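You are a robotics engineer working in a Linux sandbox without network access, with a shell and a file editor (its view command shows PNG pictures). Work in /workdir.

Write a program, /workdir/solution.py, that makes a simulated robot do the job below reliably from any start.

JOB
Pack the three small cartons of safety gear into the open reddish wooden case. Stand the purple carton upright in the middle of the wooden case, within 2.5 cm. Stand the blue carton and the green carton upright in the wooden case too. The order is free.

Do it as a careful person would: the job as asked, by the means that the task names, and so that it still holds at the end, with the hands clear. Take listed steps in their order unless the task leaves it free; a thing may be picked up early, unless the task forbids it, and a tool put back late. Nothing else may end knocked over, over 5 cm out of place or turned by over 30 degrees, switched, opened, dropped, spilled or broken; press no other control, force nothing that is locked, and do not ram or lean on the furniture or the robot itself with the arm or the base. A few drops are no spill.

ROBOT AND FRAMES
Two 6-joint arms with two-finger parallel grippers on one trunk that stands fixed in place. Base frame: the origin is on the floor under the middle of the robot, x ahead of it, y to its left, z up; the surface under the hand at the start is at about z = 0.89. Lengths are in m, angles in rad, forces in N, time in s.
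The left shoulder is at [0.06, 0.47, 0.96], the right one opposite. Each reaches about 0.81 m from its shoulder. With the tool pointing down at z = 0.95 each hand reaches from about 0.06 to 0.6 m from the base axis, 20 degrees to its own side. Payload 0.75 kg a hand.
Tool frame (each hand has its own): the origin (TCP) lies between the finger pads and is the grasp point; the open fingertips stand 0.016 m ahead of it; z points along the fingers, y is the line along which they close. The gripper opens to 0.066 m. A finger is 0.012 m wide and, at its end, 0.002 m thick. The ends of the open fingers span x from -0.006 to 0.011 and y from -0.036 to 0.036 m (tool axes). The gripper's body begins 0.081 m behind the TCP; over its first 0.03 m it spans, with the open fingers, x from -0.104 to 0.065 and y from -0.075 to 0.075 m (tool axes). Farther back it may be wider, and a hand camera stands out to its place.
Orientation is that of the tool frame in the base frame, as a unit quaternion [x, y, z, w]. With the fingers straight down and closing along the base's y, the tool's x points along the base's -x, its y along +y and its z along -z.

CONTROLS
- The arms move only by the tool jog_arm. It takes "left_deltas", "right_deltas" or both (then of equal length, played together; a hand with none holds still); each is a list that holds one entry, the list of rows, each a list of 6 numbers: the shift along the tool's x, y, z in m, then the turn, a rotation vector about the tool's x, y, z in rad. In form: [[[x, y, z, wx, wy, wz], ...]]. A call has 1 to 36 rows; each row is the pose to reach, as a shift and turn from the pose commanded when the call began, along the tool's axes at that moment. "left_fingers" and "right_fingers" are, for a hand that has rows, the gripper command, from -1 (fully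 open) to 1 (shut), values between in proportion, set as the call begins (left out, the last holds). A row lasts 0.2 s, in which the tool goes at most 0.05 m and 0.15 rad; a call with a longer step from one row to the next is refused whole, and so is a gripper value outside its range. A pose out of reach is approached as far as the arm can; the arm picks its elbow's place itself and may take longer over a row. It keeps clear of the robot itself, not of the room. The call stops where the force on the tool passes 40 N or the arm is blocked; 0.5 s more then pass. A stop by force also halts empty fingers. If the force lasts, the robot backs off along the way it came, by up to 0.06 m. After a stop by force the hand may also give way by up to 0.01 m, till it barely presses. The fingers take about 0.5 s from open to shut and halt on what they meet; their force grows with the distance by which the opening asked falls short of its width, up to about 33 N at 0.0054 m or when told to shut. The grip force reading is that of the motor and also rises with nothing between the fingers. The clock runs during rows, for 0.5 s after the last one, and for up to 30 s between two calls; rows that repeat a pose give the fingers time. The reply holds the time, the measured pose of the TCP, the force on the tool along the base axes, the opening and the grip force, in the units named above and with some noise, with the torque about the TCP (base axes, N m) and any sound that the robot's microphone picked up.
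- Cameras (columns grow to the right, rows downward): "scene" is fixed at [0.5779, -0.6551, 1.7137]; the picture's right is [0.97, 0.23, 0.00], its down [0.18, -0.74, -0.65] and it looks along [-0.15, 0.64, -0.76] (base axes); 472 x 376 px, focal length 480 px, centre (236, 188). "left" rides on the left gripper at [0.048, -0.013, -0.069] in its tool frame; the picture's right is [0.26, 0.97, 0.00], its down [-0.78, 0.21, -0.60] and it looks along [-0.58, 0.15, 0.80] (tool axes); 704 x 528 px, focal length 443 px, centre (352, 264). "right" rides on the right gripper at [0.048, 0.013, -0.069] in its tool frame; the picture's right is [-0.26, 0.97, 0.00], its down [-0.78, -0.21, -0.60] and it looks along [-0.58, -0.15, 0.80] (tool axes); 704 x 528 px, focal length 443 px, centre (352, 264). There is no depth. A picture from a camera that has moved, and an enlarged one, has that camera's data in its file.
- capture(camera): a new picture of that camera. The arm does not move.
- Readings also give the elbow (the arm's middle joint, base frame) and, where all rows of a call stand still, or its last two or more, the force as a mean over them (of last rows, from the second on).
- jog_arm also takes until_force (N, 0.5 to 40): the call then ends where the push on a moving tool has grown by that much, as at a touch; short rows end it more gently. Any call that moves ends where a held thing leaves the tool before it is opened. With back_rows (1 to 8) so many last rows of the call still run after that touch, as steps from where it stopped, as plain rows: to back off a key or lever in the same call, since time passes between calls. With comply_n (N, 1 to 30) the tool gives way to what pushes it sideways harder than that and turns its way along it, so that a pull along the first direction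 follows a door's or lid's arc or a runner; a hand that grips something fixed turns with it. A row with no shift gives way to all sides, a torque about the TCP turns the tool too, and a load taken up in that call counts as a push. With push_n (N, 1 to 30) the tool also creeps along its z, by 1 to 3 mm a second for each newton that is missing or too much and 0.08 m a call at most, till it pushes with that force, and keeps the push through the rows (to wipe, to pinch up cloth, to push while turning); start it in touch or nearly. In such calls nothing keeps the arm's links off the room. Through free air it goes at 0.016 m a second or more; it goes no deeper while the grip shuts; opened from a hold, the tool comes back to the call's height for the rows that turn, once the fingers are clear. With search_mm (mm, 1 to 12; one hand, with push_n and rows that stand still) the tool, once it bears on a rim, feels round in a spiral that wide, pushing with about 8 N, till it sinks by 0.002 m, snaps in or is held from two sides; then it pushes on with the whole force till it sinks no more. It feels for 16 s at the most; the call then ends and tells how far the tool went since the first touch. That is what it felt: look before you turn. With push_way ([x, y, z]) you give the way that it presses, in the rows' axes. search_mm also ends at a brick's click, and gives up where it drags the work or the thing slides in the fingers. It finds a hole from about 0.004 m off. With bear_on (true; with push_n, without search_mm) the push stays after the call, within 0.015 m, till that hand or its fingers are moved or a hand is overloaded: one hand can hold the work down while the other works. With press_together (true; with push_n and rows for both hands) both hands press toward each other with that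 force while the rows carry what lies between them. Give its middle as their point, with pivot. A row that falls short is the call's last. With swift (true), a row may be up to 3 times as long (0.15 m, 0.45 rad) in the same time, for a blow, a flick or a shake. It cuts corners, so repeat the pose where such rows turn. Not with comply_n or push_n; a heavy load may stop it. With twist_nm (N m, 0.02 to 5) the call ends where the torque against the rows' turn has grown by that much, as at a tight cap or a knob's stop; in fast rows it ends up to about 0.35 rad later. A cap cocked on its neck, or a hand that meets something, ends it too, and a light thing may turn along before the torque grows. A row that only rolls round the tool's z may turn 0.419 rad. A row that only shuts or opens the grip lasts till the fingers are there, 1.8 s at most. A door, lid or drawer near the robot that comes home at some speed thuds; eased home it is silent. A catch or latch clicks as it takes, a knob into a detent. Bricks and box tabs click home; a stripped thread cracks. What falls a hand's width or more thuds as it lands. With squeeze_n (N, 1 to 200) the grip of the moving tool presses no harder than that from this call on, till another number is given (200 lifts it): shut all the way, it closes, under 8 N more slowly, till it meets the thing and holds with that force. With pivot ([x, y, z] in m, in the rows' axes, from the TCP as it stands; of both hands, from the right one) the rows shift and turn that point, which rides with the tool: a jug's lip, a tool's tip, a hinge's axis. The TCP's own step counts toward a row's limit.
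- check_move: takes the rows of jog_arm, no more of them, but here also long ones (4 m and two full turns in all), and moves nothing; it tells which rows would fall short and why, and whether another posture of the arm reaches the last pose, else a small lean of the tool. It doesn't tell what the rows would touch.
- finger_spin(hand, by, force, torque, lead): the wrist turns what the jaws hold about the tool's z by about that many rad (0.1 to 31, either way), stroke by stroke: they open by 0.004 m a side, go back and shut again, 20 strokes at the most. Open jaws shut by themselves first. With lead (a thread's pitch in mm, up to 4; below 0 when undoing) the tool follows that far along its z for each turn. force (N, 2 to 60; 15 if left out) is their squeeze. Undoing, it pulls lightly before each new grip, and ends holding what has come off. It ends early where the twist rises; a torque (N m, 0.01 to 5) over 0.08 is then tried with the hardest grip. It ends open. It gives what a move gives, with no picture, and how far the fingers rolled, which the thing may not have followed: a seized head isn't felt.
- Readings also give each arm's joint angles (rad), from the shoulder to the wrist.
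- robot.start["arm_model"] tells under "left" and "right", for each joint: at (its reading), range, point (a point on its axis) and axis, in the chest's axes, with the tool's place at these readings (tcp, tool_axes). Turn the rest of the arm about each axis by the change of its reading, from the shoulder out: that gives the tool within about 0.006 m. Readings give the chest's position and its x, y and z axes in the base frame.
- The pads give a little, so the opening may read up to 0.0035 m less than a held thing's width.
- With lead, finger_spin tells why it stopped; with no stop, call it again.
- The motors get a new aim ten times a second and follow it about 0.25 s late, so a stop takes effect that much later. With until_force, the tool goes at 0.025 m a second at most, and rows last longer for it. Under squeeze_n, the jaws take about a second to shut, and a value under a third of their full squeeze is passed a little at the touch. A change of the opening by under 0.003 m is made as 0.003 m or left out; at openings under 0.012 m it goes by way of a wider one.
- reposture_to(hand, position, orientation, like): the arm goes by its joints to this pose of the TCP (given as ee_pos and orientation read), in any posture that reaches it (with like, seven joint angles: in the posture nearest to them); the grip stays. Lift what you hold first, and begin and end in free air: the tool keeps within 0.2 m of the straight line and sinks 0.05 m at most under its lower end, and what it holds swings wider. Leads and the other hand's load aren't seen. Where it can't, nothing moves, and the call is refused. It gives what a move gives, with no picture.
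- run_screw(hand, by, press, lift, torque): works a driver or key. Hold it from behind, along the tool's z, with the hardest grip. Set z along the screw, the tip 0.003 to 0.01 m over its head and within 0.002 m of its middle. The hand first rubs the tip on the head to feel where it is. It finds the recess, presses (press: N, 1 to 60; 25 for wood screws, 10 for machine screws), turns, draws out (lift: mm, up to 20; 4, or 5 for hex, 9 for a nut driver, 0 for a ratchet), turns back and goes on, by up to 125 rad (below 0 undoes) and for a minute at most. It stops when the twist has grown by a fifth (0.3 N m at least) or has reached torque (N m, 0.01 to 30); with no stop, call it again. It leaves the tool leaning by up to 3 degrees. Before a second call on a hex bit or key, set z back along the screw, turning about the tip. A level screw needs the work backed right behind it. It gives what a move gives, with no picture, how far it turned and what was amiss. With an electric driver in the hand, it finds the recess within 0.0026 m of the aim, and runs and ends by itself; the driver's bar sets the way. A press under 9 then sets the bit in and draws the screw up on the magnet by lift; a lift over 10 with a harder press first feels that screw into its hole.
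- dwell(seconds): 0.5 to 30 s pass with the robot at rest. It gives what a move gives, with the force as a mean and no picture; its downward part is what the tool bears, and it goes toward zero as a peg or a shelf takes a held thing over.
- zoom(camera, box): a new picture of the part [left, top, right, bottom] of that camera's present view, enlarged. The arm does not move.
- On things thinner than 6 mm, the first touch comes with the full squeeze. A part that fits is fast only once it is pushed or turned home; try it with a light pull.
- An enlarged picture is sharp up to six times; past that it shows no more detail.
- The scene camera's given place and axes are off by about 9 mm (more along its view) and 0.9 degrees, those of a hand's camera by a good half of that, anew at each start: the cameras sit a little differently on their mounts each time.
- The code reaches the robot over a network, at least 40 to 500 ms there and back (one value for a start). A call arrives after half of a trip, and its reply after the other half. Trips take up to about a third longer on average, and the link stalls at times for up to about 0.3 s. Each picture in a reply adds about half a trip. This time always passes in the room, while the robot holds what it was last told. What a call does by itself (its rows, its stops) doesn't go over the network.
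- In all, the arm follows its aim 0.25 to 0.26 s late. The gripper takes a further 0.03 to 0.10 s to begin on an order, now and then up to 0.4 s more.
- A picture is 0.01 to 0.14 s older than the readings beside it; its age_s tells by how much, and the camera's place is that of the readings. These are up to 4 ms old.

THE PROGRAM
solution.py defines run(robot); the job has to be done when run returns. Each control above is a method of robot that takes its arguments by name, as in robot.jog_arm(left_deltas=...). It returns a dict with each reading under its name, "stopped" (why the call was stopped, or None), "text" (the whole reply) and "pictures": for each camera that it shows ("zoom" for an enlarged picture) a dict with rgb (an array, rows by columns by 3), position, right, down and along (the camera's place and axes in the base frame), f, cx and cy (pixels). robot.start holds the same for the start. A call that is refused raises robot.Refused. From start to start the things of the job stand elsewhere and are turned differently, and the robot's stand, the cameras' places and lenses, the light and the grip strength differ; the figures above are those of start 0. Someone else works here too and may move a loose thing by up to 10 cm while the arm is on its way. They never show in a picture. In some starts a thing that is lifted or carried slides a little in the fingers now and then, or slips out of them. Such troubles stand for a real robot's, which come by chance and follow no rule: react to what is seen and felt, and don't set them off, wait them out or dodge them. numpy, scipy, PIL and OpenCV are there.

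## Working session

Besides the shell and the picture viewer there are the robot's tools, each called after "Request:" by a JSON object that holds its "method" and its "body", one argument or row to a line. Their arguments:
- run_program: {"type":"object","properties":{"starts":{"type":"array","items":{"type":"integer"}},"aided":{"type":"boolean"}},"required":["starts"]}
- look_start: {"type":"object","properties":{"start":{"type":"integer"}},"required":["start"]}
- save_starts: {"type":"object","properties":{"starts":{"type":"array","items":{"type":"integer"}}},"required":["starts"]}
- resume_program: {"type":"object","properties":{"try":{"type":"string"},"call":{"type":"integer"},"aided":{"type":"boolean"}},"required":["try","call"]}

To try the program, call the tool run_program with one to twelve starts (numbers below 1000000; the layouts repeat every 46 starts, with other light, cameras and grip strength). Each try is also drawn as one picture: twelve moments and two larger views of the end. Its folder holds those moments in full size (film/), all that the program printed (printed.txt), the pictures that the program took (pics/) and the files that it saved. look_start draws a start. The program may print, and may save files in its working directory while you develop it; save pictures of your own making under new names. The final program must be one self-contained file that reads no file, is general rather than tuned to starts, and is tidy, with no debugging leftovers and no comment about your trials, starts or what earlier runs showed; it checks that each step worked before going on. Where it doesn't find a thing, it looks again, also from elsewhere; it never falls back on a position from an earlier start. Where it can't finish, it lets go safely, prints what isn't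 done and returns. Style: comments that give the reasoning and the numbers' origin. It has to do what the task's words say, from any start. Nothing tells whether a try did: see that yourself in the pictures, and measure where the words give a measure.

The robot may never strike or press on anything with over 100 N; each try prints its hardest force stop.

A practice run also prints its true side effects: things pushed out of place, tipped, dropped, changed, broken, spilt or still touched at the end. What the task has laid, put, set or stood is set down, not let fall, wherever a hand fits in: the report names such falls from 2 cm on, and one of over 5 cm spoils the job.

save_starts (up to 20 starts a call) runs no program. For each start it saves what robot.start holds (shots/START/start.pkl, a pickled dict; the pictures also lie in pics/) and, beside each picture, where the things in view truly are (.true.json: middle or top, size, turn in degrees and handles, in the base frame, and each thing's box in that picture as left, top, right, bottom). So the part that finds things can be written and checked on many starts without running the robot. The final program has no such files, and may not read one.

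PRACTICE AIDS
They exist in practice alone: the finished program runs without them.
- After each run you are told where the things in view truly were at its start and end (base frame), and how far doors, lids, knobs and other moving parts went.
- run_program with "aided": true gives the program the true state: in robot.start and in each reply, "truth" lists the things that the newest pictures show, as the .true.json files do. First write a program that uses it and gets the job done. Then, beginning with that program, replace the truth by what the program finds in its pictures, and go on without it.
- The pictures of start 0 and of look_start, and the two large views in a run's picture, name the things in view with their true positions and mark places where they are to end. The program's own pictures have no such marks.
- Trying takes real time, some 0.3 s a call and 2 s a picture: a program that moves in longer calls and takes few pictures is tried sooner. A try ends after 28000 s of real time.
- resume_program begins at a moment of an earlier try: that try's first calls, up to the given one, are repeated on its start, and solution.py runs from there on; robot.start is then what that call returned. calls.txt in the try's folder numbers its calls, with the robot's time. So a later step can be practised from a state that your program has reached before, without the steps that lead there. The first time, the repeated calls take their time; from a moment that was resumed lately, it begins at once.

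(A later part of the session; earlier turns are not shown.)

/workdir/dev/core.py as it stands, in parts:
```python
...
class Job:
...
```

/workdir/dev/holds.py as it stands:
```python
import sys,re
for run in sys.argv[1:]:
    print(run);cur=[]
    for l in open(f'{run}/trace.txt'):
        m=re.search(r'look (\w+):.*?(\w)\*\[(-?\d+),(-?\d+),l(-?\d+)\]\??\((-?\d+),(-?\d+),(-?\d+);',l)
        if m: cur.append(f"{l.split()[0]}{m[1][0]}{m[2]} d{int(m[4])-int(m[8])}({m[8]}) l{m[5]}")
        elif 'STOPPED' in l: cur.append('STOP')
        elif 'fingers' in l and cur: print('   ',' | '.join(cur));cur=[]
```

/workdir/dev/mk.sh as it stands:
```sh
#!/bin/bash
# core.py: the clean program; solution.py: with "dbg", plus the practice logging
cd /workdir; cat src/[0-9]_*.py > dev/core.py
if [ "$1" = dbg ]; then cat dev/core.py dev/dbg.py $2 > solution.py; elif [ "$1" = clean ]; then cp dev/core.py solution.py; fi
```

```bash
cd /workdir && python dev/holds.py runs/023_start* | cut -c1-200; grep -h "fingers 0 " runs/023*/trace.txt | awk '{print $NF}' | tr '\n' ' '; for s in 69 40 44; do echo; grep "PLAN\|fingers 0" runs/023_start$s/trace.txt; done
```

```text
runs/023_start40
    #23lp d40(0) l60 | #24sP d40(2) l60 | #25rp d40(2) l60 | #28lP d35(-0) l55 | #29sP d35(0) l56 | #30rp d35(0) l56 | #31lP d35(0) l56 | #32rp d35(0) l56 | #33sP d35(0) l56 | #35lP d35(0) l55 | #36sP
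    #68rG d43(7) l-2 | #69sg d43(7) l-2 | #70lG d43(7) l-1 | #73rG d35(0) l3 | #74sG d34(1) l3 | #75lG d35(0) l2 | #78rG d34(1) l2 | #79sG d34(1) l2 | #80lG d33(1) l2 | #83rG d35(1) l3 | #84sG d35(0) 
    #114lG d37(2) l49 | #115sG d38(1) l49 | #116rg d38(1) l49 | #118lG d35(3) l48 | #119sG d36(1) l49 | #120rg d36(1) l49 | #122lG d34(0) l48 | #123sG d35(0) l49 | #124rG d35(0) l49
    #151lb d17(19) l40 | #152sB d18(1) l35 | #153rB d19(0) l35 | #156lB d16(1) l34 | #157sB d16(1) l34 | #158rB d17(2) l34 | #160lB d18(-1) l34 | #161sB d18(-1) l34 | #162rB d19(0) l35
runs/023_start44
    #22lp d42(-0) l30 | #23sP d43(1) l30 | #24rP d43(3) l30 | #26lP d40(-0) l28 | #27sP d42(-1) l28 | #28rP d42(-1) l28 | #30lP d42(-2) l28 | #31sP d41(-1) l27 | #32rP d41(-1) l28
    #57lb d4(39) l15 | #58sB d5(3) l14 | #59rB d5(-2) l8 | #62lB d4(1) l8 | #63sb d4(1) l8 | #64rB d5(-2) l7 | #67lb d1(2) l7 | #68sB d2(0) l7 | #69rB d2(1) l7
    #94lB d46(1) l15 | #95sb d46(1) l15 | #96rB d45(2) l15 | #98lB d45(-1) l15 | #99sB d45(-1) l15 | #100rB d45(-1) l15 | #102lB d44(-0) l17 | #103sB d44(0) l16 | #104rB d44(0) l16
    #129lG d34(1) l40 | #130sG d34(1) l40 | #131rg d35(-0) l40 | #134lG d36(-0) l41 | #135sG d35(-0) l40 | #136rg d35(-0) l40 | #139lG d34(-0) l40 | #140sg d34(-0) l40 | #141rG d35(0) l40
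runs/023_start69
    #23rp d38(-2) l30 | #24sP d39(-1) l30 | #25lP d39(-1) l30 | #27rP d37(2) l29 | #28sP d37(2) l29 | #29lP d37(2) l29 | #31rP d34(2) l29 | #32sP d34(2) l29 | #33lP d34(2) l29
    #61lB d44(-0) l15 | #62sB d44(-0) l15 | #63rB d44(-2) l15 | #65lB d41(2) l15 | #66sB d40(2) l15 | #67rB d41(1) l15 | #69lB d40(1) l15 | #70sB d41(1) l15 | #71rB d41(1) l15
    #97rB d42(1) l29 | #98sB d42(1) l30 | #99lB d42(1) l30 | #101rB d41(1) l30 | #102sB d41(1) l30 | #103lB d41(1) l30 | #106rB d37(2) l33 | #107sB d37(2) l33 | #108lB d37(2) l33
    #133rg d37(-0) l30 | #134sG d37(1) l30 | #135lG d37(2) l30 | #138rG d38(1) l29 | #139sG d39(0) l29 | #140lG d37(1) l29 | #142rG d37(-0) l29 | #143sG d37(-0) l29 | #144lG d36(1) l29
17.6 18.5 17.5 21.2 19.5 20.5 21.6 20.4 18.8 20.7 21.0 20.6 
PLAN purple left lean 30 d40 b-0 to (0,-0) cost 0.0/0.3 4.9s
#21   l t32 fingers 0 -> 38.6 force 18.8
PLAN purple left lean 30 d38 b1 to (0,-0) cost 0.0/0.4 2.7s
PLAN blue right lean 15 d40 b-0 to (-273,-125) cost 0.0/0.0 2.3s
#59   r t82 fingers 0 -> 38.4 force 20.7
PLAN blue right lean 15 d42 b-2 to (-257,-92) cost 0.0/0.0 1.9s
PLAN blue left lean 30 d40 b15 to (40,70) cost 0.0/1.3 1.1s
#95   l t130 fingers 0 -> 38.4 force 21.0
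PLAN blue left lean 30 d43 b13 to (40,70) cost 0.0/1.3 0.8s
PLAN green left lean 30 d33 b15 to (-40,80) cost 0.0/3.5 0.4s
#131   l t172 fingers 0 -> 38.4 force 20.6
PLAN green left lean 30 d39 b17 to (-40,80) cost 0.0/4.5 0.6s
PLAN none
PLAN none

PLAN purple right lean 60 d40 b-0 to (0,-0) cost 0.6/2.3 2.4s
#21   r t28 fingers 0 -> 37.4 force 17.6
PLAN purple right lean 60 d42 b-1 to (0,-0) cost 0.0/2.8 1.3s
PLAN purple right lean 56 d35 b-4 to (0,-0) cost 0.0/2.7 1.3s
PLAN green left lean 0 d40 b-0 to (257,346) cost 0.0/0.0 1.6s
#66   l t80 fingers 0 -> 37.1 force 18.5
PLAN green left lean -1 d50 b2 to (239,330) cost 0.0/0.2 1.1s
PLAN green right lean 50 d33 b15 to (40,70) cost 0.1/2.1 1.3s
#112   r t137 fingers 0 -> 36.6 force 17.5
PLAN green right lean 49 d39 b13 to (40,70) cost 0.0/2.8 1.1s
PLAN blue right lean 40 d33 b-0 to (-40,80) cost 0.0/6.1 0.2s
#149   r t179 fingers 0 -> 37.9 force 21.2
PLAN blue right lean 35 d19 b-3 to (-50,80) cost 0.0/8.4 0.2s
PLAN none
PLAN none

PLAN purple right lean 30 d40 b-0 to (0,-0) cost 0.0/0.1 4.9s
#20   r t34 fingers 0 -> 36.0 force 19.5
PLAN purple right lean 30 d46 b3 to (0,-0) cost 0.0/0.0 2.0s
PLAN blue right lean 15 d40 b-0 to (40,70) cost 0.0/3.4 1.9s
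#55   r t88 fingers 0 -> 37.7 force 20.5
PLAN blue right lean 8 d3 b-6 to (-29,215) cost 0.0/0.0 0.7s
PLAN blue right lean 15 d40 b-0 to (40,70) cost 0.0/3.3 2.3s
#92   r t138 fingers 0 -> 37.1 force 21.6
PLAN blue right lean 15 d47 b-2 to (40,80) cost 0.0/4.8 1.5s
PLAN green right lean 40 d33 b-0 to (-40,80) cost 0.0/3.7 0.6s
#127   r t191 fingers 0 -> 36.5 force 20.4
PLAN green right lean 40 d35 b-1 to (-40,80) cost 0.0/4.2 0.6s
PLAN none
PLAN none
```

```bash
cd /workdir && ls runs | tr '\n' ' '; echo; ls runs/001*; for r in runs/00[1-9]*; do echo "$r: $(grep -o 'squeeze_n[^,}]*' $r/calls.txt | sort | uniq -c | tr '\n' ' ')"; done; head -20 runs/001*/calls.txt | cut -c1-200
```

```text
004_start0 005_start0 006_start0 006_start22 006_start3 007_start0 008_start0 008_start26 008_start5 009_start0 009_start1 009_start2 009_start4 009_start5 009_start6 010_start10 010_start11 010_start12 010_start13 010_start14 010_start15 010_start16 010_start17 010_start6 010_start7 010_start8 010_start9 011_start14 011_start18 011_start19 011_start20 011_start21 011_start23 011_start24 011_start25 011_start27 011_start6 011_start8 011_start9 012_start2 012_start23 012_start28 012_start29 012_start30 012_start31 012_start32 012_start33 012_start34 012_start35 012_start36 012_start41 013_start2 014_start2 015_start2 016_start22 016_start37 016_start38 016_start39 016_start40 016_start42 016_start43 016_start44 016_start45 016_start48 016_start69 016_start82 017_start2 018_start2 019_start2 020_start2 021_start2 022_start2 023_start40 023_start44 023_start69 
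runs/004_start0: 
runs/005_start0: 
runs/006_start0: 
runs/006_start22: 
runs/006_start3: 
runs/007_start0: 
runs/008_start0: 
runs/008_start26: 
runs/008_start5: 
runs/009_start0: 
runs/009_start1: 
runs/009_start2: 
runs/009_start4: 
runs/009_start5: 
runs/009_start6: ls: cannot access 'runs/001*': No such file or directory
head: cannot open 'runs/001*/calls.txt' for reading: No such file or directory
```

```bash
cd /workdir && cat > dev/x.py <<'E'
_fetch = Job.fetch
def fetch(s, move):
    global SQUEEZE
    SQUEEZE = {'purple': 24, 'blue': 27, 'green': 30}[move.name]
    return _fetch(s, move)
Job.fetch = fetch
E
bash dev/mk.sh dbg dev/x.py
```

```text
(no output)
```

Request:
{"method": "run_program", "body": {
  "starts": [100,101,102,103,104,105],
  "aided": true
}}

```text
start 100: the program ran to its end; ended at 259 s after 202 calls; force stops 0; side effects: none; picture: runs/024_start100/film.png
truly, at the start (base frame, m): box of mask filters middle [0.453, -0.029, 0.94], turned 90.0 degrees; cherry box top [0.665, 0.072, 0.9], turned 12.0 degrees; box of nitrile gloves middle [0.368, -0.02, 0.94], turned -174.0 degrees; box of lens wipes middle [0.445, 0.217, 0.94], turned -70.0 degrees; wrench middle [0.439, -0.78, 0.893], turned 20.0 degrees; cherry box middle [0.665, 0.072, 0.925], turned 12.0 degrees
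truly, at the end (base frame, m): box of mask filters middle [0.665, 0.072, 0.95], turned 132.0 degrees; box of nitrile gloves middle [0.644, -0.016, 0.95], turned -140.0 degrees; box of lens wipes middle [0.609, 0.141, 0.95], turned 11.0 degrees; hex bolt middle [0.447, 0.648, 0.898], turned 40.0 degrees
#99 The green carton has slid by 0.021 m; it is set down to be taken anew.
#136 The green carton has slid by 0.025 m; it is set down to be taken anew.
#202 All cartons are packed.

start 101: the program ran to its end; ended at 170 s after 129 calls; force stops 0; side effects: none; picture: runs/024_start101/film.png
truly, at the start (base frame, m): box of mask filters middle [0.423, 0.063, 0.94], turned 90.0 degrees; cherry box top [0.716, 0.231, 0.9], turned -103.0 degrees; box of nitrile gloves middle [0.468, -0.078, 0.94], turned -37.0 degrees; box of lens wipes middle [0.426, 0.226, 0.94], turned 46.0 degrees; cherry box middle [0.716, 0.231, 0.925], turned -103.0 degrees
truly, at the end (base frame, m): box of mask filters middle [0.715, 0.227, 0.95], turned 167.0 degrees; cherry box top [0.716, 0.231, 0.9], turned -103.0 degrees; box of nitrile gloves middle [0.643, 0.209, 0.95], turned -42.0 degrees; box of lens wipes middle [0.645, 0.289, 0.95], turned -58.0 degrees; hex bolt middle [0.497, 0.648, 0.898], turned 40.0 degrees
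#129 All cartons are packed.

start 102: the program ran to its end; ended at 1173 s after 810 calls; force stops 0; side effects: box lens wipes broken; picture: runs/024_start102/film.png
truly, at the start (base frame, m): box of mask filters middle [0.29, 0.074, 0.94], turned 90.0 degrees; cherry box top [0.704, 0.169, 0.9], turned -18.0 degrees; box of nitrile gloves middle [0.363, 0.016, 0.94], turned 49.0 degrees; box of lens wipes middle [0.349, 0.26, 0.94], turned -37.0 degrees
truly, at the end (base frame, m): box of mask filters middle [0.703, 0.168, 0.95], turned 162.0 degrees; box of nitrile gloves middle [0.694, 0.242, 0.95], turned 162.0 degrees; box of lens wipes middle [0.351, 0.252, 0.94], turned -43.0 degrees; wrench middle [0.389, -0.68, 0.893], turned 20.0 degrees
#98 Trying anew: the fingers did not get the green carton
#119 Trying anew: the fingers did not get the green carton
#141 Trying anew: the fingers did not get the green carton
#161 Trying anew: the fingers did not get the green carton
#181 Trying anew: the fingers did not get the green carton
#201 Trying anew: the fingers did not get the green carton
#214 Trying anew: the green one is not to be seen where it was
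#232 Trying anew: the fingers did not get the green carton
#252 Trying anew: the fingers did not get the green carton
#274 Trying anew: the fingers did not get the green carton
#294 Trying anew: the fingers did not get the green carton
#315 Trying anew: the fingers did not get the green carton
#337 Trying anew: the fingers did not get the green carton
#357 Trying anew: the fingers did not get the green carton
#377 Trying anew: the fingers did not get the green carton
#398 Trying anew: the fingers did not get the green carton
#420 Trying anew: the fingers did not get the green carton
#441 Trying anew: the fingers did not get the green carton
#462 Trying anew: the fingers did not get the green carton
#482 Trying anew: the fingers did not get the green carton
#503 Trying anew: the fingers did not get the green carton
#523 Trying anew: the fingers did not get the green carton
#544 Trying anew: the fingers did not get the green carton
#564 Trying anew: the fingers did not get the green carton
#584 Trying anew: the fingers did not get the green carton
#604 Trying anew: the fingers did not get the green carton
#624 Trying anew: the fingers did not get the green carton
#645 Trying anew: the fingers did not get the green carton
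#667 Trying anew: the fingers did not get the green carton
#688 Trying anew: the fingers did not get the green carton
#708 Trying anew: the fingers did not get the green carton
#728 Trying anew: the fingers did not get the green carton
#749 Trying anew: the fingers did not get the green carton
#771 Trying anew: the fingers did not get the green carton
#791 Trying anew: the fingers did not get the green carton
#808 Trying anew: the green one is not to be seen where it was
#810 Not done: green not packed.

start 103: the program ran to its end; ended at 174 s after 133 calls; force stops 0; side effects: box lens wipes broken; picture: runs/024_start103/film.png
truly, at the start (base frame, m): box of mask filters middle [0.277, -0.018, 0.94], turned 90.0 degrees; cherry box top [0.585, 0.116, 0.9], turned 165.0 degrees; box of nitrile gloves middle [0.359, -0.001, 0.94], turned -133.0 degrees; box of lens wipes middle [0.289, 0.106, 0.94], turned 140.0 degrees; cherry box middle [0.585, 0.116, 0.925], turned 165.0 degrees
truly, at the end (base frame, m): box of mask filters middle [0.586, 0.113, 0.95], turned 165.0 degrees; cherry box top [0.585, 0.116, 0.9], turned 165.0 degrees; box of nitrile gloves middle [0.632, 0.184, 0.95], turned 0.0 degrees; box of lens wipes middle [0.586, 0.027, 0.95], turned 152.0 degrees; sanding blank middle [0.542, 0.57, 0.905], turned 70.0 degrees; hex bolt middle [0.397, 0.698, 0.898], turned 40.0 degrees
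#85 Trying anew: the green one is not to be seen where it was
#133 All cartons are packed.

start 104: the program ran to its end; ended at 152 s after 123 calls; force stops 0; side effects: box lens wipes broken; picture: runs/024_start104/film.png
truly, at the start (base frame, m): box of mask filters middle [0.374, -0.18, 0.94], turned 90.0 degrees; cherry box top [0.57, -0.233, 0.9], turned 6.0 degrees; box of nitrile gloves middle [0.383, -0.336, 0.94], turned 131.0 degrees; box of lens wipes middle [0.419, 0.125, 0.94], turned -120.0 degrees; sanding blank middle [0.59, 0.444, 0.905], turned 70.0 degrees; hex bolt middle [0.397, 0.698, 0.898], turned 40.0 degrees; cherry box middle [0.57, -0.233, 0.925], turned 6.0 degrees; hex nut middle [0.686, 0.48, 0.899], turned 1.0 degrees; hex nut middle [0.719, 0.483, 0.899], turned -1.0 degrees; screw tray middle [0.73, 0.504, 0.905], turned 4.0 degrees; hex nut middle [0.75, 0.479, 0.898], turned 2.0 degrees; wrench middle [0.389, -0.73, 0.893], turned 20.0 degrees
truly, at the end (base frame, m): box of mask filters middle [0.57, -0.231, 0.95], turned 21.0 degrees; cherry box top [0.57, -0.233, 0.9], turned 6.0 degrees; box of nitrile gloves middle [0.608, -0.297, 0.95], turned -114.0 degrees; box of lens wipes middle [0.524, -0.167, 0.95], turned -175.0 degrees; sanding blank middle [0.59, 0.444, 0.905], turned 70.0 degrees; cherry box middle [0.57, -0.233, 0.925], turned 6.0 degrees
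#123 All cartons are packed.

start 105: the program ran to its end; ended at 186 s after 165 calls; force stops 0; side effects: none; picture: runs/024_start105/film.png
truly, at the start (base frame, m): box of mask filters middle [0.269, -0.14, 0.94], turned 90.0 degrees; cherry box top [0.476, 0.016, 0.9], turned -112.0 degrees; box of nitrile gloves middle [0.282, -0.254, 0.94], turned -74.0 degrees; box of lens wipes middle [0.27, 0.07, 0.94], turned 90.0 degrees; cherry box middle [0.476, 0.016, 0.925], turned -112.0 degrees
truly, at the end (base frame, m): box of mask filters middle [0.475, 0.018, 0.95], turned 22.0 degrees; cherry box top [0.476, 0.016, 0.9], turned -112.0 degrees; box of nitrile gloves middle [0.533, -0.014, 0.95], turned -142.0 degrees; box of lens wipes middle [0.427, 0.079, 0.95], turned 174.0 degrees; sanding blank middle [0.45, 0.52, 0.905], turned 70.0 degrees; hex bolt middle [0.397, 0.648, 0.898], turned 40.0 degrees
#104 The green carton has slid by 0.023 m; it is set down to be taken anew.
#165 All cartons are packed.
```

```bash
cd /workdir && for s in 100 101 102 103 104 105; do echo "$s: $(grep "fingers 0" runs/024_start$s/trace.txt | awk '{printf "%s/%s ", $7,$9}' | cut -c1-200)"; done; python dev/holds.py runs/024_start10[0135] | cut -c1-170; sed -n '/#75/,/#90/p' runs/024_start103/trace.txt | cut -c1-170;  grep -n -B8 "not to be seen" runs/024_start102/trace.txt | cut -c1-170
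```

```text
100: 38.2/22.4 38.2/23.2 38.2/22.9 38.2/23.0 38.2/23.0 
101: 38.4/21.7 38.1/24.7 36.6/31.2 
102: 38.0/21.7 35.5/25.6 33.8/23.0 32.8/26.1 31.5/27.9 31.5/27.7 31.5/27.7 31.5/28.2 32.3/27.8 31.5/27.4 31.5/27.9 31.5/27.7 31.5/28.4 31.5/28.4 31.5/27.5 31.5/27.9 31.5/27.4 31.5/27.7 31.3/27.6 31.3/28.1 
103: 37.7/24.2 34.3/30.0 38.2/18.8 
104: 37.2/18.6 37.6/23.9 34.0/28.2 
105: 38.3/19.7 38.3/19.4 38.3/20.1 38.3/19.9 
runs/024_start100
    #22lb d28(-1) l60 | #23sB d29(-1) l59 | #24rB d27(-1) l59 | #26lB d27(1) l60 | #27sB d27(1) l60 | #28rB d26(1) l60 | #31lB d26(1) l60 | #32sB d26(1) l60 | #33rB d27(0
    #62rP d35(-1) l60 | #63sP d36(-1) l60 | #64lP d36(-0) l60 | #66rP d36(0) l60 | #67sP d37(-1) l60 | #68lP d37(-1) l59 | #70rP d36(-1) l59 | #71sP d35(1) l59 | #72lP d3
    #97rg d10(23) l50 | #98sG d10(4) l50 | #99lG d11(1) l45 | #102rg d10(2) l45 | #103sG d10(3) l45 | #104lG d10(1) l44 | #107rg d9(2) l44 | #108sG d9(2) l44 | #109lG d9(
    #134rg d2(31) l50 | #135sG d3(6) l40 | #136lg d4(5) l40 | #139rg d3(6) l40 | #140sG d3(4) l36 | #141lG d5(-1) l33 | #143rg d4(0) l33 | #144sG d4(2) l34 | #145lG d4(0)
    #173rg d33(-0) l50 | #174sG d33(2) l51 | #175lG d34(2) l51 | #178rG d26(1) l49 | #179sG d26(1) l48 | #180lG d27(1) l48 | #184rg d22(6) l48 | #185sG d22(2) l45 | #186l
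runs/024_start101
    #23rP d44(0) l50 | #24sP d45(-1) l50 | #25lP d45(-0) l50 | #27rP d43(1) l50 | #28sP d42(2) l49 | #29lp d42(2) l49 | #35rP d44(-1) l50 | #36sP d43(1) l50 | #37lp d43(1
    #63rB d35(-1) l40 | #64sB d35(-1) l40 | #65lB d35(-2) l40 | #67rB d34(2) l41 | #68sB d34(3) l41 | #69lB d33(3) l41 | #71rB d31(0) l41 | #72sb d31(-0) l41 | #73lB d31(
    #98rg d33(1) l50 | #99sg d34(-0) l50 | #100lG d34(-0) l49 | #102rG d33(1) l49 | #103sg d33(1) l49 | #106rG d32(1) l50 | #107sG d33(2) l50 | #108lG d32(3) l50 | #112rG
runs/024_start103
    #23rb d39(-0) l40 | #24sB d40(-1) l41 | #25lb d41(-2) l41 | #28rb d35(4) l41 | #29sb d34(5) l41 | #30lB d34(5) l41 | #31rb d34(5) l41 | #32sB d35(7) l44 | #34rB d36(0
    #65rg d42(-1) l40 | #66sG d44(-4) l39 | #67lg d43(-3) l39 | #70rG d39(1) l40 | #71sG d40(0) l40 | #72lg d40(0) l40 | #74rG d40(-1) l40 | #75sG d38(-0) l40 | #76lg d38
    #106rp d34(-1) l40 | #107sP d34(-2) l41 | #108lP d34(-1) l41 | #110rP d32(2) l41 | #111sP d32(1) l40 | #112lP d34(0) l40 | #116rP d32(-1) l41 | #117sP d31(0) l40 | #1
runs/024_start105
    #23lb d33(0) l40 | #24sB d32(2) l41 | #25rB d32(-0) l41 | #27lB d23(1) l36 | #28sb d24(-0) l36 | #29rB d25(-1) l36 | #31lB d26(-2) l36 | #32sb d27(-3) l36 | #33rB d27
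    #63lp d44(-0) l30 | #64sP d44(1) l30 | #65rP d44(-0) l30 | #67lP d43(-0) l30 | #68sP d44(0) l30 | #69rP d43(1) l30 | #71lP d45(-1) l30 | #72sp d45(-1) l30 | #73rP d44
    #102rg d14(28) l15 | #103sG d17(1) l27 | #104lG d18(0) l27 | #107rg d17(1) l27 | #108sG d18(0) l27 | #109lG d17(1) l27 | #112rG d17(2) l27 | #113sG d17(0) l27 | #114l
    #139rg d43(-1) l15 | #140sG d42(0) l15 | #141lG d43(0) l15 | #144rG d43(1) l15 | #145sG d44(1) l15 | #146lG d42(1) l15 | #148rG d41(-0) l15 | #149sg d41(-0) l15 | #15
#75 look scene: C(-1,3,-1;0) P(-0,1,-0;0) B(-1,3,0;-0) G*[-18,38,l40](-1,1,-0;-1)  cal lr 0.1s
#76 look left: c(-1,3,-1;0) p(-0,1,-0;0) b(-1,3,0;-0) g*[-18,38,l40](-1,1,-0;-1)  cal lr 0.2s
#77   l t105 n2 to [565  36 974] miss [ 1.3  2.5 -8.1] 0.7deg F[ 3 -5  6] open 34.3 q4 47 nl
#78   l t106 n1 to [565  36 958] miss [3.2 1.6 1.3] 0.7deg F[ 14 -14  15] open 34.3 q4 44 nl
#79   l t107 n1 to [565  36 951] miss [4.1 1.5 8.8] 1.3deg F[ 12 -12  17] open 34.3 q4 43 nl
#80   l t108 n1 to [565  36 958] miss [4.1 2.1 1.6] 0.9deg F[-18  20  -4] open 34.3 q4 44 nl
#81   l t110 fingers 60 -> 60.1 force 0.0
#82   l t112 n18 to [ 568   37 1042] miss [ 4.6 -2.3  6.3] 1.4deg F[-1  0 -8] open 60.1 q4 50
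#83   l t113 n60 to [ 512   69 1070] miss [2.2 2.4 2.1] 0.9deg F[ 22 -20   8] open 60.1 q4 69
#84 look scene: C(-1,3,-1;0) P(-0,1,-0;0) B(-1,3,0;-0) g(-1,1,0;-1)  cal lr 0.1s
#85 look left: C(-1,2,-1;0) p(-0,1,-0;0) b(-1,3,0;-0) g(-1,1,0;-1)  cal lr 0.1s
Trying anew: the green one is not to be seen where it was
#86   l t117 n60 to [ 280  380 1150] miss [ 1.  -0.  -1.5] 0.4deg F[ 9 -2  8] open 60.1 q4 84
#87   l t119 fingers 66 -> 66.0 force 0.0
#88 look left: C<585,118,924> P(0,0,-0;0) B(-1,3,0;-0) G(1,-0,-0;-4)  cal lr 0.2s
#89 look right: C<585,118,924> P(0,0,-0;0) B(-1,3,0;-0) G(-1,2,-0;-4)  cal lr 0.2s
#90 look scene: C<585,118,924> P(0,0,-0;0) B(-1,3,0;-0) G(-1,2,-0;-4)  cal lr 0.1s
223-#208 look scene: C<704,175,925> P(-0,5,0;0) B(-1,5,-0;0) g(-4,4,-0;1)  cal lr 0.1s
224-#209 look scene: C<704,175,925> P(-0,5,0;0) B(-1,5,-0;0) g(-4,4,-0;1)  cal lr 0.1s
225-#210 look scene: C<704,175,925> P(-0,5,0;0) B(-1,5,-0;0) G(-4,4,-0;1)  cal lr 0.1s
226-PLAN green left lean 30 d40 b-0 to (-366,-22) cost 0.1/0.0 1.1s
227-#211   l t313 n60 to [ 300  297 1070] miss [-0.4  0.7 -0.3] 0.2deg F[-7  6 -8] open 65.9 q4 79
228-#212   l t315 fingers 66 -> 65.9 force 0.1
229-#213 look scene: C(-0,6,-0;1) P(-0,5,0;0) B(-1,5,-0;0) g(-4,4,-0;1)  cal lr 0.1s
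230-#214 look left: C(-1,6,-0;1) P(-0,5,0;0) b(-1,5,-0;0) g(-4,4,-0;1)  cal lr 0.2s
231:Trying anew: the green one is not to be seen where it was
--
875-#801 look scene: C(-1,6,-0;1) P(-0,6,0;0) B(-2,5,0;0) G(-2,6,-1;1)  cal lr 0.1s
876-#802 look left: C(-1,6,-0;1) P(-0,6,0;0) b(-2,5,0;0) g(-2,6,-1;1)  cal lr 0.2s
877-#803   l t1165 n60 to [ 349  258 1041] miss [ 0.6 -3.9  0.4] 0.6deg F[-9  8 -5] open 65.9 q4 85
878-#804 look scene: C(-1,6,-0;1) P(-0,6,0;0) B(-2,5,0;0) g(-2,6,-1;1)  cal lr 0.1s
879-#805 look left: C(-1,6,-0;1) P(-0,6,0;0) b(-2,5,0;0) g(-2,6,-1;1)  cal lr 0.2s
880-#806   l t1168 n1 to [ 349  258 1042] miss [0.6 2.7 1.4] 0.3deg F[11 -9  2] open 65.9 q4 85
881-#807   l t1169 n5 to [ 349  258 1024] miss [ 0.1 -0.7 -1.1] 0.2deg F[1 0 6] open 65.9 q4 81 nl
882-#808 look left: C(-1,6,-0;1) p(-0,6,0;0) b(-2,5,0;0) g(-2,6,-1;1)  cal lr 0.1s
883:Trying anew: the green one is not to be seen where it was
```

```bash
cd /workdir && cat dev/mk.sh && cat src/5_arm.py
```

```text
#!/bin/bash
# core.py: the clean program; solution.py: with "dbg", plus the practice logging
cd /workdir; cat src/[0-9]_*.py > dev/core.py
if [ "$1" = dbg ]; then cat dev/core.py dev/dbg.py $2 > solution.py; elif [ "$1" = clean ]; then cp dev/core.py solution.py; fi

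# -------------------------------------------------------------------------------- moving

CLEAR = FLOOR + CARTON[2] + 0.025               # all that moves sideways stays above this
BRISK, CAREFUL, GENTLE = 0.035, 0.02, 0.008     # m a row of 0.2 s; turns go at 3.5 rad per m
SQUEEZE = 16                                    # N: half the full grip, which would crush a carton


class Setback(Exception):
    """A step did not work out as planned; the job goes on from what is then seen."""


def column(pose, start, end):
    """Poses straight over this one, from one height above it to another."""
    count = 2 + int(abs(end - start) / 0.005)
    return shift(np.linspace([0, 0, start], [0, 0, end], count)) @ pose


def swing(hand, start, end):
    """Poses that take the wrist round the shoulder. The heading is counted from the arm's own
    direction, so that the wrist never winds up to its stop."""
    def measures(pose):
        wrist = wrist_of(hand, pose)
        waist = np.arctan2(wrist[1], wrist[0])
        return [waist, norm(wrist[:2]), pose[2, 3], wrap(yaw_of(pose) - waist), lean_of(pose),
                np.arcsin(pose[2, 1])]

    def poses_with(lean):
        poses = hand_pose(np.zeros(3), waist + heading, lean, bank)
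        poses[:, :3, 3] = SHOULDER[hand] + HAND * poses[:, :3, 2]
        poses[:, :2, 3] += np.c_[out * np.cos(waist), out * np.sin(waist)]
        poses[:, 2, 3] = height
        return poses

    waist, out, height, heading, lean, bank = np.linspace(measures(start), measures(end), 60).T
    # The rolls cannot follow through a stretched wrist, so the fingers dip under the forearm's
    # line, on a parabola that nowhere comes nearer to it than 20 degrees.
    forearm = np.pi - inverse(hand, poses_with(lean))[:, 1:3].sum(1)
    return poses_with(np.minimum(lean, forearm - 20 * DEG + heading ** 2 / (40 * DEG)))


def distance(one, other):
    """How far apart two poses are, a turn counted by how far it swings the hand's body."""
    step = to_step(inv(one) @ other)
    return np.maximum(norm(step[..., :3], axis=-1), norm(step[..., 3:], axis=-1) / 3.5)


def lag(hand, q, way):
    """How far the joints come to rest off their aim, after going each this way (1 or -1):
    the sag under the arm's weight, less the friction. Both were fitted to the readings; in
    the shoulder they grow with how far out the wrist is."""
    out = norm(wrist_of(hand, forward(hand, q))[:2])
    sag = np.array([0, 4.5 * out - 0.7, 0.4, 0, 0, 0])
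    friction = np.array([0.14, 1.3 * out + 0.6, 0.35, 0.1, 0.17, 0.2])
    return (sag - way * friction) * DEG


class Arm:
    """Takes a hand to true poses, making up for the joints' errors and their lag."""

    def __init__(self, robot, world, hand):
        self.robot, self.world, self.hand = robot, world, hand
        self.aim = forward(hand, world.joints[hand])    # rows count from the commanded pose
        self.lost = True                                # that pose is known only roughly
        self.way = np.ones(6)                           # the way that each joint last went
        self.trim = np.zeros((2, 6))                    # this arm's own further lag, either way

    def pose(self):
        return self.world.tool(self.hand)

    def load(self):
        return next((name for name in CARTONS if self.world.holder[name] == self.hand), None)

    def command(self, control, **arguments):
        try:
            reply = control(**arguments)
        except self.robot.Refused as refusal:
            raise Setback(f"the {self.hand} arm refused a move: {refusal}") from None
        self.world.read(reply)
        if reply["stopped"] or "out of reach" in reply["text"]:
            self.aim, self.lost = forward(self.hand, self.world.joints[self.hand]), True
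            raise Setback(f"the {self.hand} arm was {reply['stopped'] or 'unable to reach a pose'}")

    def jog(self, aims, **options):
        rows = to_step(inv(self.aim) @ np.array(aims)).tolist()
        self.command(self.robot.jog_arm, **{self.hand + "_deltas": [rows]}, **options)
        self.aim = aims[-1]

    def joints_for(self, poses):
        """The readings at which the hand truly is at these poses."""
        return inverse(self.hand, poses) - self.world.block(("joints", self.hand))

    def take_aim(self, pose):
        """Command a pose close by outright, so that the rows' origin is known exactly."""
        goal, side = self.joints_for(within_reach(self.hand, pose)), -SIDE[self.hand]
        aim = forward(self.hand, goal - lag(self.hand, goal, 0))
        self.command(self.robot.reposture_to, hand=self.hand, position=aim[:3, 3].tolist(),
                     orientation=Rotation.from_matrix(aim[:3, :3]).as_quat().tolist(),
                     like=np.insert(goal * [side, 1, 1, side, 1, side], 2, 0).tolist())
        self.aim, self.lost = aim, False

    def follow(self, poses, pace, learn=True):
        """Go through these poses at this pace and, in free air, learn from the miss."""
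        poses = within_reach(self.hand, poses)
        along = np.cumsum(distance(np.r_[self.pose()[None], poses[:-1]], poses))
        marks = np.linspace(0, along[-1], 1 + int(np.ceil(along[-1] / pace + 1e-6)))[1:]
        goals = self.joints_for(poses[np.searchsorted(along, marks - 1e-9)])
        reached, aims = self.world.joints[self.hand], [self.aim]
        for goal in goals:
            moving = np.abs(goal - reached) > 0.1 * DEG
            self.way = np.where(moving, np.sign(goal - reached), self.way)
            reached = np.where(moving, goal, reached)
            ways = np.array([self.way < 0, self.way > 0])
            aim = forward(self.hand, goal - lag(self.hand, goal, self.way) - (ways * self.trim).sum(0))
            # 0.04 stays within a row's limits of 0.05 m and 0.15 rad.
            count = 1 + int(distance(aims[-1], aim) / 0.04)
            aims += list(aims[-1] @ to_pose(np.linspace(0, to_step(inv(aims[-1]) @ aim), count + 1)[1:]))
        # Twenty rows turn by less than half a turn, which a rotation vector can hold.
        for part in np.array_split(aims[1:], 1 + (len(aims) - 2) // 20):
            self.jog(part)
        if learn and not self.lost:
            # A degree at most, so that a hand that is held back pushes with a few N only.
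            miss = self.world.joints[self.hand] - goals[-1]
            self.trim = np.clip(self.trim + 0.8 * ways * miss, -DEG, DEG)

    def settle(self, pose, within=0.003):
        pose = within_reach(self.hand, pose)
        for _ in range(4):
            if distance(self.pose(), pose) < within:
                return
            self.follow(pose[None], CAREFUL)
        if distance(self.pose(), pose) > within + 0.006:
            raise Setback(f"the {self.hand} hand does not get to its place")

    def lack(self, poses):
        """How much higher the hand and its load must be, to pass over the standing things."""
        balls = gripper_balls(JAWS)
        lowest = (apply(poses, balls[:, :3])[..., 2] - balls[:, 3]).min(-1)
        if self.load():
            carton = poses @ self.world.local(self.load())
            doubt = min(2 * self.world.hang_sigma(self.load()), 3 * SLIDE)
            lowest = np.minimum(lowest, carton[..., 2, 3] - half_height(carton) - doubt)
        return np.maximum(CLEAR - lowest, 0)

    def hoist(self, poses):
        return shift(self.lack(poses)[..., None] * [0, 0, 1]) @ poses

    def rise(self):
        for _ in range(3):
            if self.lack(self.pose()) < 0.008:
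                return
            self.follow(column(self.pose(), 0, self.lack(self.pose())), CAREFUL)
        raise Setback(f"the {self.hand} hand does not get clear")

    def travel(self, pose):
        """Up, and over everything to this pose or to the clear height above it."""
        self.rise()
        end = within_reach(self.hand, self.hoist(pose))
        way = self.hoist(swing(self.hand, self.pose(), end))
        if self.lost:
            self.take_aim(way[0])
        if distance(self.pose(), end) > 0.01:
            self.follow(way, CAREFUL if self.load() else BRISK)

    def lower(self, pose):
        """Straight down to a pose, after lining up over it."""
        height = self.pose()[2, 3] - pose[2, 3]
        self.settle(shift([0, 0, height]) @ pose, 0.004)
        self.follow(column(pose, height, 0), GENTLE, learn=False)
        if self.pose()[2, 3] > pose[2, 3] + 0.018:
            raise Setback(f"the {self.hand} hand has met something on its way down")

    def touch_down(self, pose):
        """Step down until the hand stays behind, near this pose's height. The force reading is
        mostly friction, while the soft arm presses with only 0.5 N for each mm held back."""
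        level = self.pose()[2, 3] - pose[2, 3]
        while level > -0.025:
            before, level = self.pose()[2, 3], level - 0.007
            self.follow(shift([[0, 0, level]]) @ pose, GENTLE, learn=False)
            height = self.pose()[2, 3] - pose[2, 3]
            if before - self.pose()[2, 3] < 0.003 and height > level + 0.005:
                return height
        return -np.inf

    def fingers(self, opening):
        """Open to a width; zero shuts the fingers as far as the gentle squeeze lets them."""
        self.jog([self.aim] * 3, squeeze_n=SQUEEZE, **{self.hand + "_fingers": 1 - 2 * opening / JAWS})

    def gripping(self):
        """The opening may read 0.0035 less than what is held."""
        return -0.006 < self.world.opening[self.hand] - CARTON[1] < 0.003
```

```bash
cd /workdir && cat src/6_job.py
```

```text
# ------------------------------------------------------------------------------- the job

def vantage(point, heading, lean):
    """Hand pose, well above the cartons, that has a point in the part of the picture
    which the fingers leave free: about 22 degrees ahead of the fingers' direction."""
    pose = hand_pose([*point[:2], CLEAR + 0.045], heading, lean)
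    eye = apply(pose, np.array([[0.048, 0, -0.069]]))[0]
    back = (eye[2] - point[2]) * np.tan(lean + 22 * DEG) - norm(eye[:2] - point[:2])
    return shift(-back * np.array([np.cos(heading), np.sin(heading), 0])) @ pose


class Job:
    def __init__(self, robot):
        self.robot = robot
        self.world = World(robot.start)
        self.arms = {hand: Arm(robot, self.world, hand) for hand in SIDE}
        self.frame = Picture(robot.start["pictures"]["scene"])
        self.places = {name: [] for name in CARTONS}    # where each has stood on the bench
        self.origin = None                              # the pose from which the last was taken
        self.failures = []                              # the moves that have ended in a setback
        for camera in ("scene", *SIDE):
            self.world.observe(camera, robot.start["pictures"][camera])

    # ---- looking

    def look(self, camera):
        return self.world.observe(camera, self.robot.capture(camera=camera)["pictures"][camera])

    def look_closely(self, points, margin):
        """Enlarge the part of the scene picture round these points."""
        seen = apply(inv(self.world.camera("scene")), np.array(points))
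        pixels, pad = self.frame.project(seen), margin * self.frame.f / seen[:, 2:]
        size = [self.frame.width, self.frame.height]
        low, high = np.clip((pixels - pad).min(0), 0, size), np.clip((pixels + pad).max(0), 0, size)
        if (high - low).min() < 30:
            return []
        reply = self.robot.zoom(camera="scene", box=[int(edge) for edge in (*low, *high)])
        return self.world.observe("scene", reply["pictures"]["zoom"])

    def look_around(self):
        """The scene camera on all things, with room for one that has been moved by 0.1."""
        if self.world.missing():
            return self.look("scene")
        return self.look_closely([self.world.pose(name)[:3, 3] for name in THINGS], 0.17)

    def confirm(self, name, seen):
        if self.world.missing():
            raise Setback("a thing is gone from its place")
        if name not in seen:
            self.world.doubt(name)
            raise Setback(f"the {name} one is not to be seen where it was")

    def park(self, hand, facing=None):
        arm, pose = self.arms[hand], parked(hand, facing)
        if distance(arm.pose(), pose) > 0.03:
            arm.travel(pose)
        if not arm.load() and self.world.opening[hand] < JAWS - 0.002:
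            arm.fingers(JAWS)

    def survey(self):
        """Look from both parked hands and the scene, then from ever more places over the
        bench, until every thing that is not in a hand has been seen."""
        world, seen = self.world, []

        def unseen():
            return [name for name in THINGS if name in world.missing()
                    or name not in seen and not world.holder[name]]

        for hand in SIDE:
            if not self.arms[hand].load():
                self.park(hand)
        seen += self.look("left") + self.look("right") + self.look_around()
        for y in (0, 0.3, -0.3):
            if unseen():
                seen += self.look_closely([[0.3, y, RIM], [0.7, y, RIM]], 0.17)
        for hand, side in SIDE.items():
            if not unseen() or self.arms[hand].load():
                continue
            self.park(OTHER[hand])
            spots = [world.pose(name)[:2, 3] for name in unseen() if name in world.known()]
            spots += [(x, y * side) for x, y in ((0.4, 0.15), (0.35, -0.05), (0.65, 0.05), (0.65, 0.3), (0.4, 0.4))]
            for x, y in spots:
                if unseen() and y * side > -0.15:
                    out = [x, y] - SHOULDER[hand][:2]
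                    lean = np.clip(2 * (norm(out) - 0.45), 0, 0.6)
                    self.arms[hand].travel(vantage(np.array([x, y, RIM]), np.arctan2(out[1], out[0]), lean))
                    seen += self.look(hand)
            self.park(hand)
        for name in unseen():
            world.forget(name)
        if world.missing():
            raise Setback("not found: " + ", ".join(world.missing()))

    # ---- judging

    def packed(self, name, tolerance=MIDDLE):
        poses = self.world.standing()
        if name not in poses or "case" not in poses:
            return False
        return (poses[name][2, 2] > 0.95 and in_case(poses["case"], poses[name][:3, 3])
                and (name != "purple" or norm((poses[name] - poses["case"])[:2, 3]) < tolerance))

    def todo(self):
        # The pictures are good to a few mm, so the purple carton is put right from 7 mm short
        # of the tolerance on.
        return [name for name in CARTONS if not self.packed(name, MIDDLE - 0.007)]

    def cost(self, name, grip, spot):
        return Stances(spot[None], [grip]).costs(self.world.standing(but=name))[0, 0]

    def opening_for(self, name, tool):
        """The widest opening that leaves as much room outside the fingers as between them."""
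        for opening in (JAWS, 0.060, 0.055, 0.050):
            balls = gripper_balls(opening)[:12]
            if all(gaps(apply(tool, balls[:, :3]), other, pose).min() > (opening - CARTON[1]) / 2
                   for other, pose in self.world.standing(but=name).items()):
                break
        return opening

    # ---- handling

    def fetch(self, move):
        """Take a carton. It is looked at from above, then over it, then between the fingers,
        since the estimate sharpens on the way and someone may move it meanwhile."""
        name, grip, world = move.name, move.grip, self.world
        arm = self.arms[grip.hand]
        allowed = self.cost(name, grip, move.source) * 1.5 + 4

        def grasp():
            if world.missing():
                raise Setback("a thing is gone from its place")
            world.face(name, move.source)
            if self.cost(name, grip, world.pose(name)) > allowed:
                raise Setback(f"the way to the {name} carton is not as planned")
            return world.pose(name) @ grip.pose

        self.park(OTHER[grip.hand])
        tool = grasp()
        arm.travel(vantage(move.source[:3, 3], yaw_of(tool), lean_of(tool) / 3))
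        arm.fingers(JAWS)
        self.confirm(name, self.look_around() + self.look(grip.hand))
        for _ in range(3):
            tool = grasp()
            arm.travel(tool)
            seen = self.look_around() + self.look(grip.hand)
            if distance(tool, grasp()) < 0.01:
                break
        else:
            raise Setback(f"the {name} carton's place stays uncertain")
        # From higher up, the camera of a leaning hand looks past the carton.
        arm.lower(shift([0, 0, CARTON[2] / 2 - grip.pose[2, 3] + 0.035]) @ grasp())
        self.confirm(name, seen + self.look(grip.hand))
        if distance(tool, grasp()) > 0.02:
            raise Setback(f"the {name} carton is not under the fingers")
        tool = grasp()
        arm.fingers(self.opening_for(name, tool))
        arm.lower(tool)
        self.look(grip.hand)
        if distance(tool, grasp()) > 0.015:
            raise Setback(f"the {name} carton is not between the fingers")
        arm.settle(grasp(), 0.004)
        arm.fingers(0)
        if not arm.gripping():
            raise Setback(f"the fingers did not get the {name} carton")
        self.origin = world.pose(name)
        on_bench = not in_case(world.pose("case"), self.origin[:3, 3])
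        if on_bench:
            self.places[name].append(self.origin[:2, 3])
        world.hold(name, grip.hand)
        arm.rise()
        self.check_hold(arm)
        slid = norm((inv(world.local(name)) - grip.pose)[:3, 3])
        if on_bench and slid > min(0.015, CARTON[2] / 2 - grip.pose[2, 3]):
            print(f"The {name} carton has slid by {slid:.3f} m; it is set down to be taken anew.")
            self.step([])

    def check_hold(self, arm):
        """Whether the carton is still in the fingers, and how it now sits in them; its own
        hand's camera comes last, being too close to see it whole. Returns what was seen."""
        name, watcher = arm.load(), OTHER[arm.hand]
        self.world.allow_slide(name)
        seen = self.look(watcher) + self.look_around() + self.look(arm.hand)
        if self.world.hang_sigma(name) > 0.006:
            middle = self.world.pose(name)[:3, 3]
            self.park(watcher, facing=middle)
            seen += self.look(watcher) + self.look_closely([middle], 0.12)
        if not arm.gripping():
            raise Setback(f"the {name} carton has left the fingers")
        if self.world.missing():
            raise Setback("a thing is gone from its place")
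        return seen

    def deliver(self, move):
        """Stand the held carton on its spot, which goes with the case as that is seen anew."""
        name, world = move.name, self.world
        arm = self.arms[move.grip.hand]
        allowed = min(self.cost(name, move.grip, move.target), HOPELESS) * 1.5 + 4
        in_frame = inv(world.pose("case")) @ move.target
        packing = in_case(world.pose("case"), move.target[:3, 3])

        def release():
            spot = move.target
            if packing:
                world.face("case", move.target @ inv(in_frame))
                spot = world.pose("case") @ in_frame
            grip = Grip(arm.hand, inv(world.local(name)), 0)
            if self.cost(name, grip, spot) > allowed:
                raise Setback(f"the way to the {name} carton's spot is not as planned")
            return spot @ grip.pose

        for _ in range(4):
            tool = release()
            arm.travel(tool)
            self.confirm("case", self.check_hold(arm))
            if distance(tool, release()) < 0.015:
                break
        else:
            raise Setback(f"the {name} carton's spot stays uncertain")
        arm.lower(shift([0, 0, 0.025]) @ release())
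        self.check_hold(arm)
        if norm((tool - release())[:2, 3]) > 0.02:
            raise Setback(f"the {name} carton is not over its spot")
        self.set_down(arm, release())
        arm.travel(vantage(world.pose(name)[:3, 3], yaw_of(arm.pose()), lean_of(arm.pose()) / 2))
        self.confirm(name, self.look_around() + self.look(arm.hand))

    def set_down(self, arm, tool):
        """Lower the hand to about this pose, and let go only once the carton is felt to stand."""
        name = arm.load()
        arm.lower(shift([0, 0, 0.012]) @ tool)
        height = arm.touch_down(tool)
        if abs(height) > 0.02 or not arm.gripping():
            raise Setback(f"the {name} carton does not meet the ground where it should")
        pose = self.world.pose(name)
        arm.follow(shift([[0, 0, height - 0.002]]) @ tool, GENTLE, learn=False)     # press no more
        arm.fingers(self.opening_for(name, arm.pose()))
        self.world.rest(name, pose, RESTING * [0.15, 0.15, 1, 1, 1, 0.15])

    def get_clear(self):
        """Raise both hands over the things; a hand that has lost its carton opens first."""
        for arm in self.arms.values():
            if arm.load() and not arm.gripping():
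                self.world.forget(arm.load())
            if not arm.load() and self.world.opening[arm.hand] < 0.048:
                arm.fingers(0.055)
            arm.rise()

    def step(self, todo):
        """Make the next move of the plan; returns whether there was one."""
        move = Planner(self.world, self.places, self.failures).first_move(todo)
        try:
            if move:
                (self.deliver if self.world.holder[move.name] else self.fetch)(move)
        except Setback:
            self.failures.append(move)
            raise
        return bool(move)

    def pack(self):
        """Six steps do the job, eight with a stop on the way; the rest are for setbacks. Only
        a look from the parked hands says that the job is done, or that nothing more can be."""
        unsure = True
        for _ in range(40):
            try:
                self.get_clear()
                if unsure:
                    self.survey()
                moved = self.step(self.todo())
                if unsure and not moved:
                    return
                unsure = not moved
            except Setback as setback:
                print("Trying anew:", setback)
                unsure = True

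    def withdraw(self):
        """Put what is still held back where it came from, and take both hands away."""
        for _ in range(3):
            try:
                self.get_clear()
                for arm in self.arms.values():
                    if arm.load():
                        tool = self.origin @ inv(self.world.local(arm.load()))
                        arm.travel(tool)
                        self.set_down(arm, tool)
                for hand in SIDE:
                    self.park(hand)
                return
            except Setback as setback:
                print("Trying anew:", setback)


def run(robot):
    job = Job(robot)
    job.pack()
    job.withdraw()
    left_over = [name for name in CARTONS if not job.packed(name)]
    print("Not done: " + ", ".join(left_over) + " not packed." if left_over else "All cartons are packed.")
```

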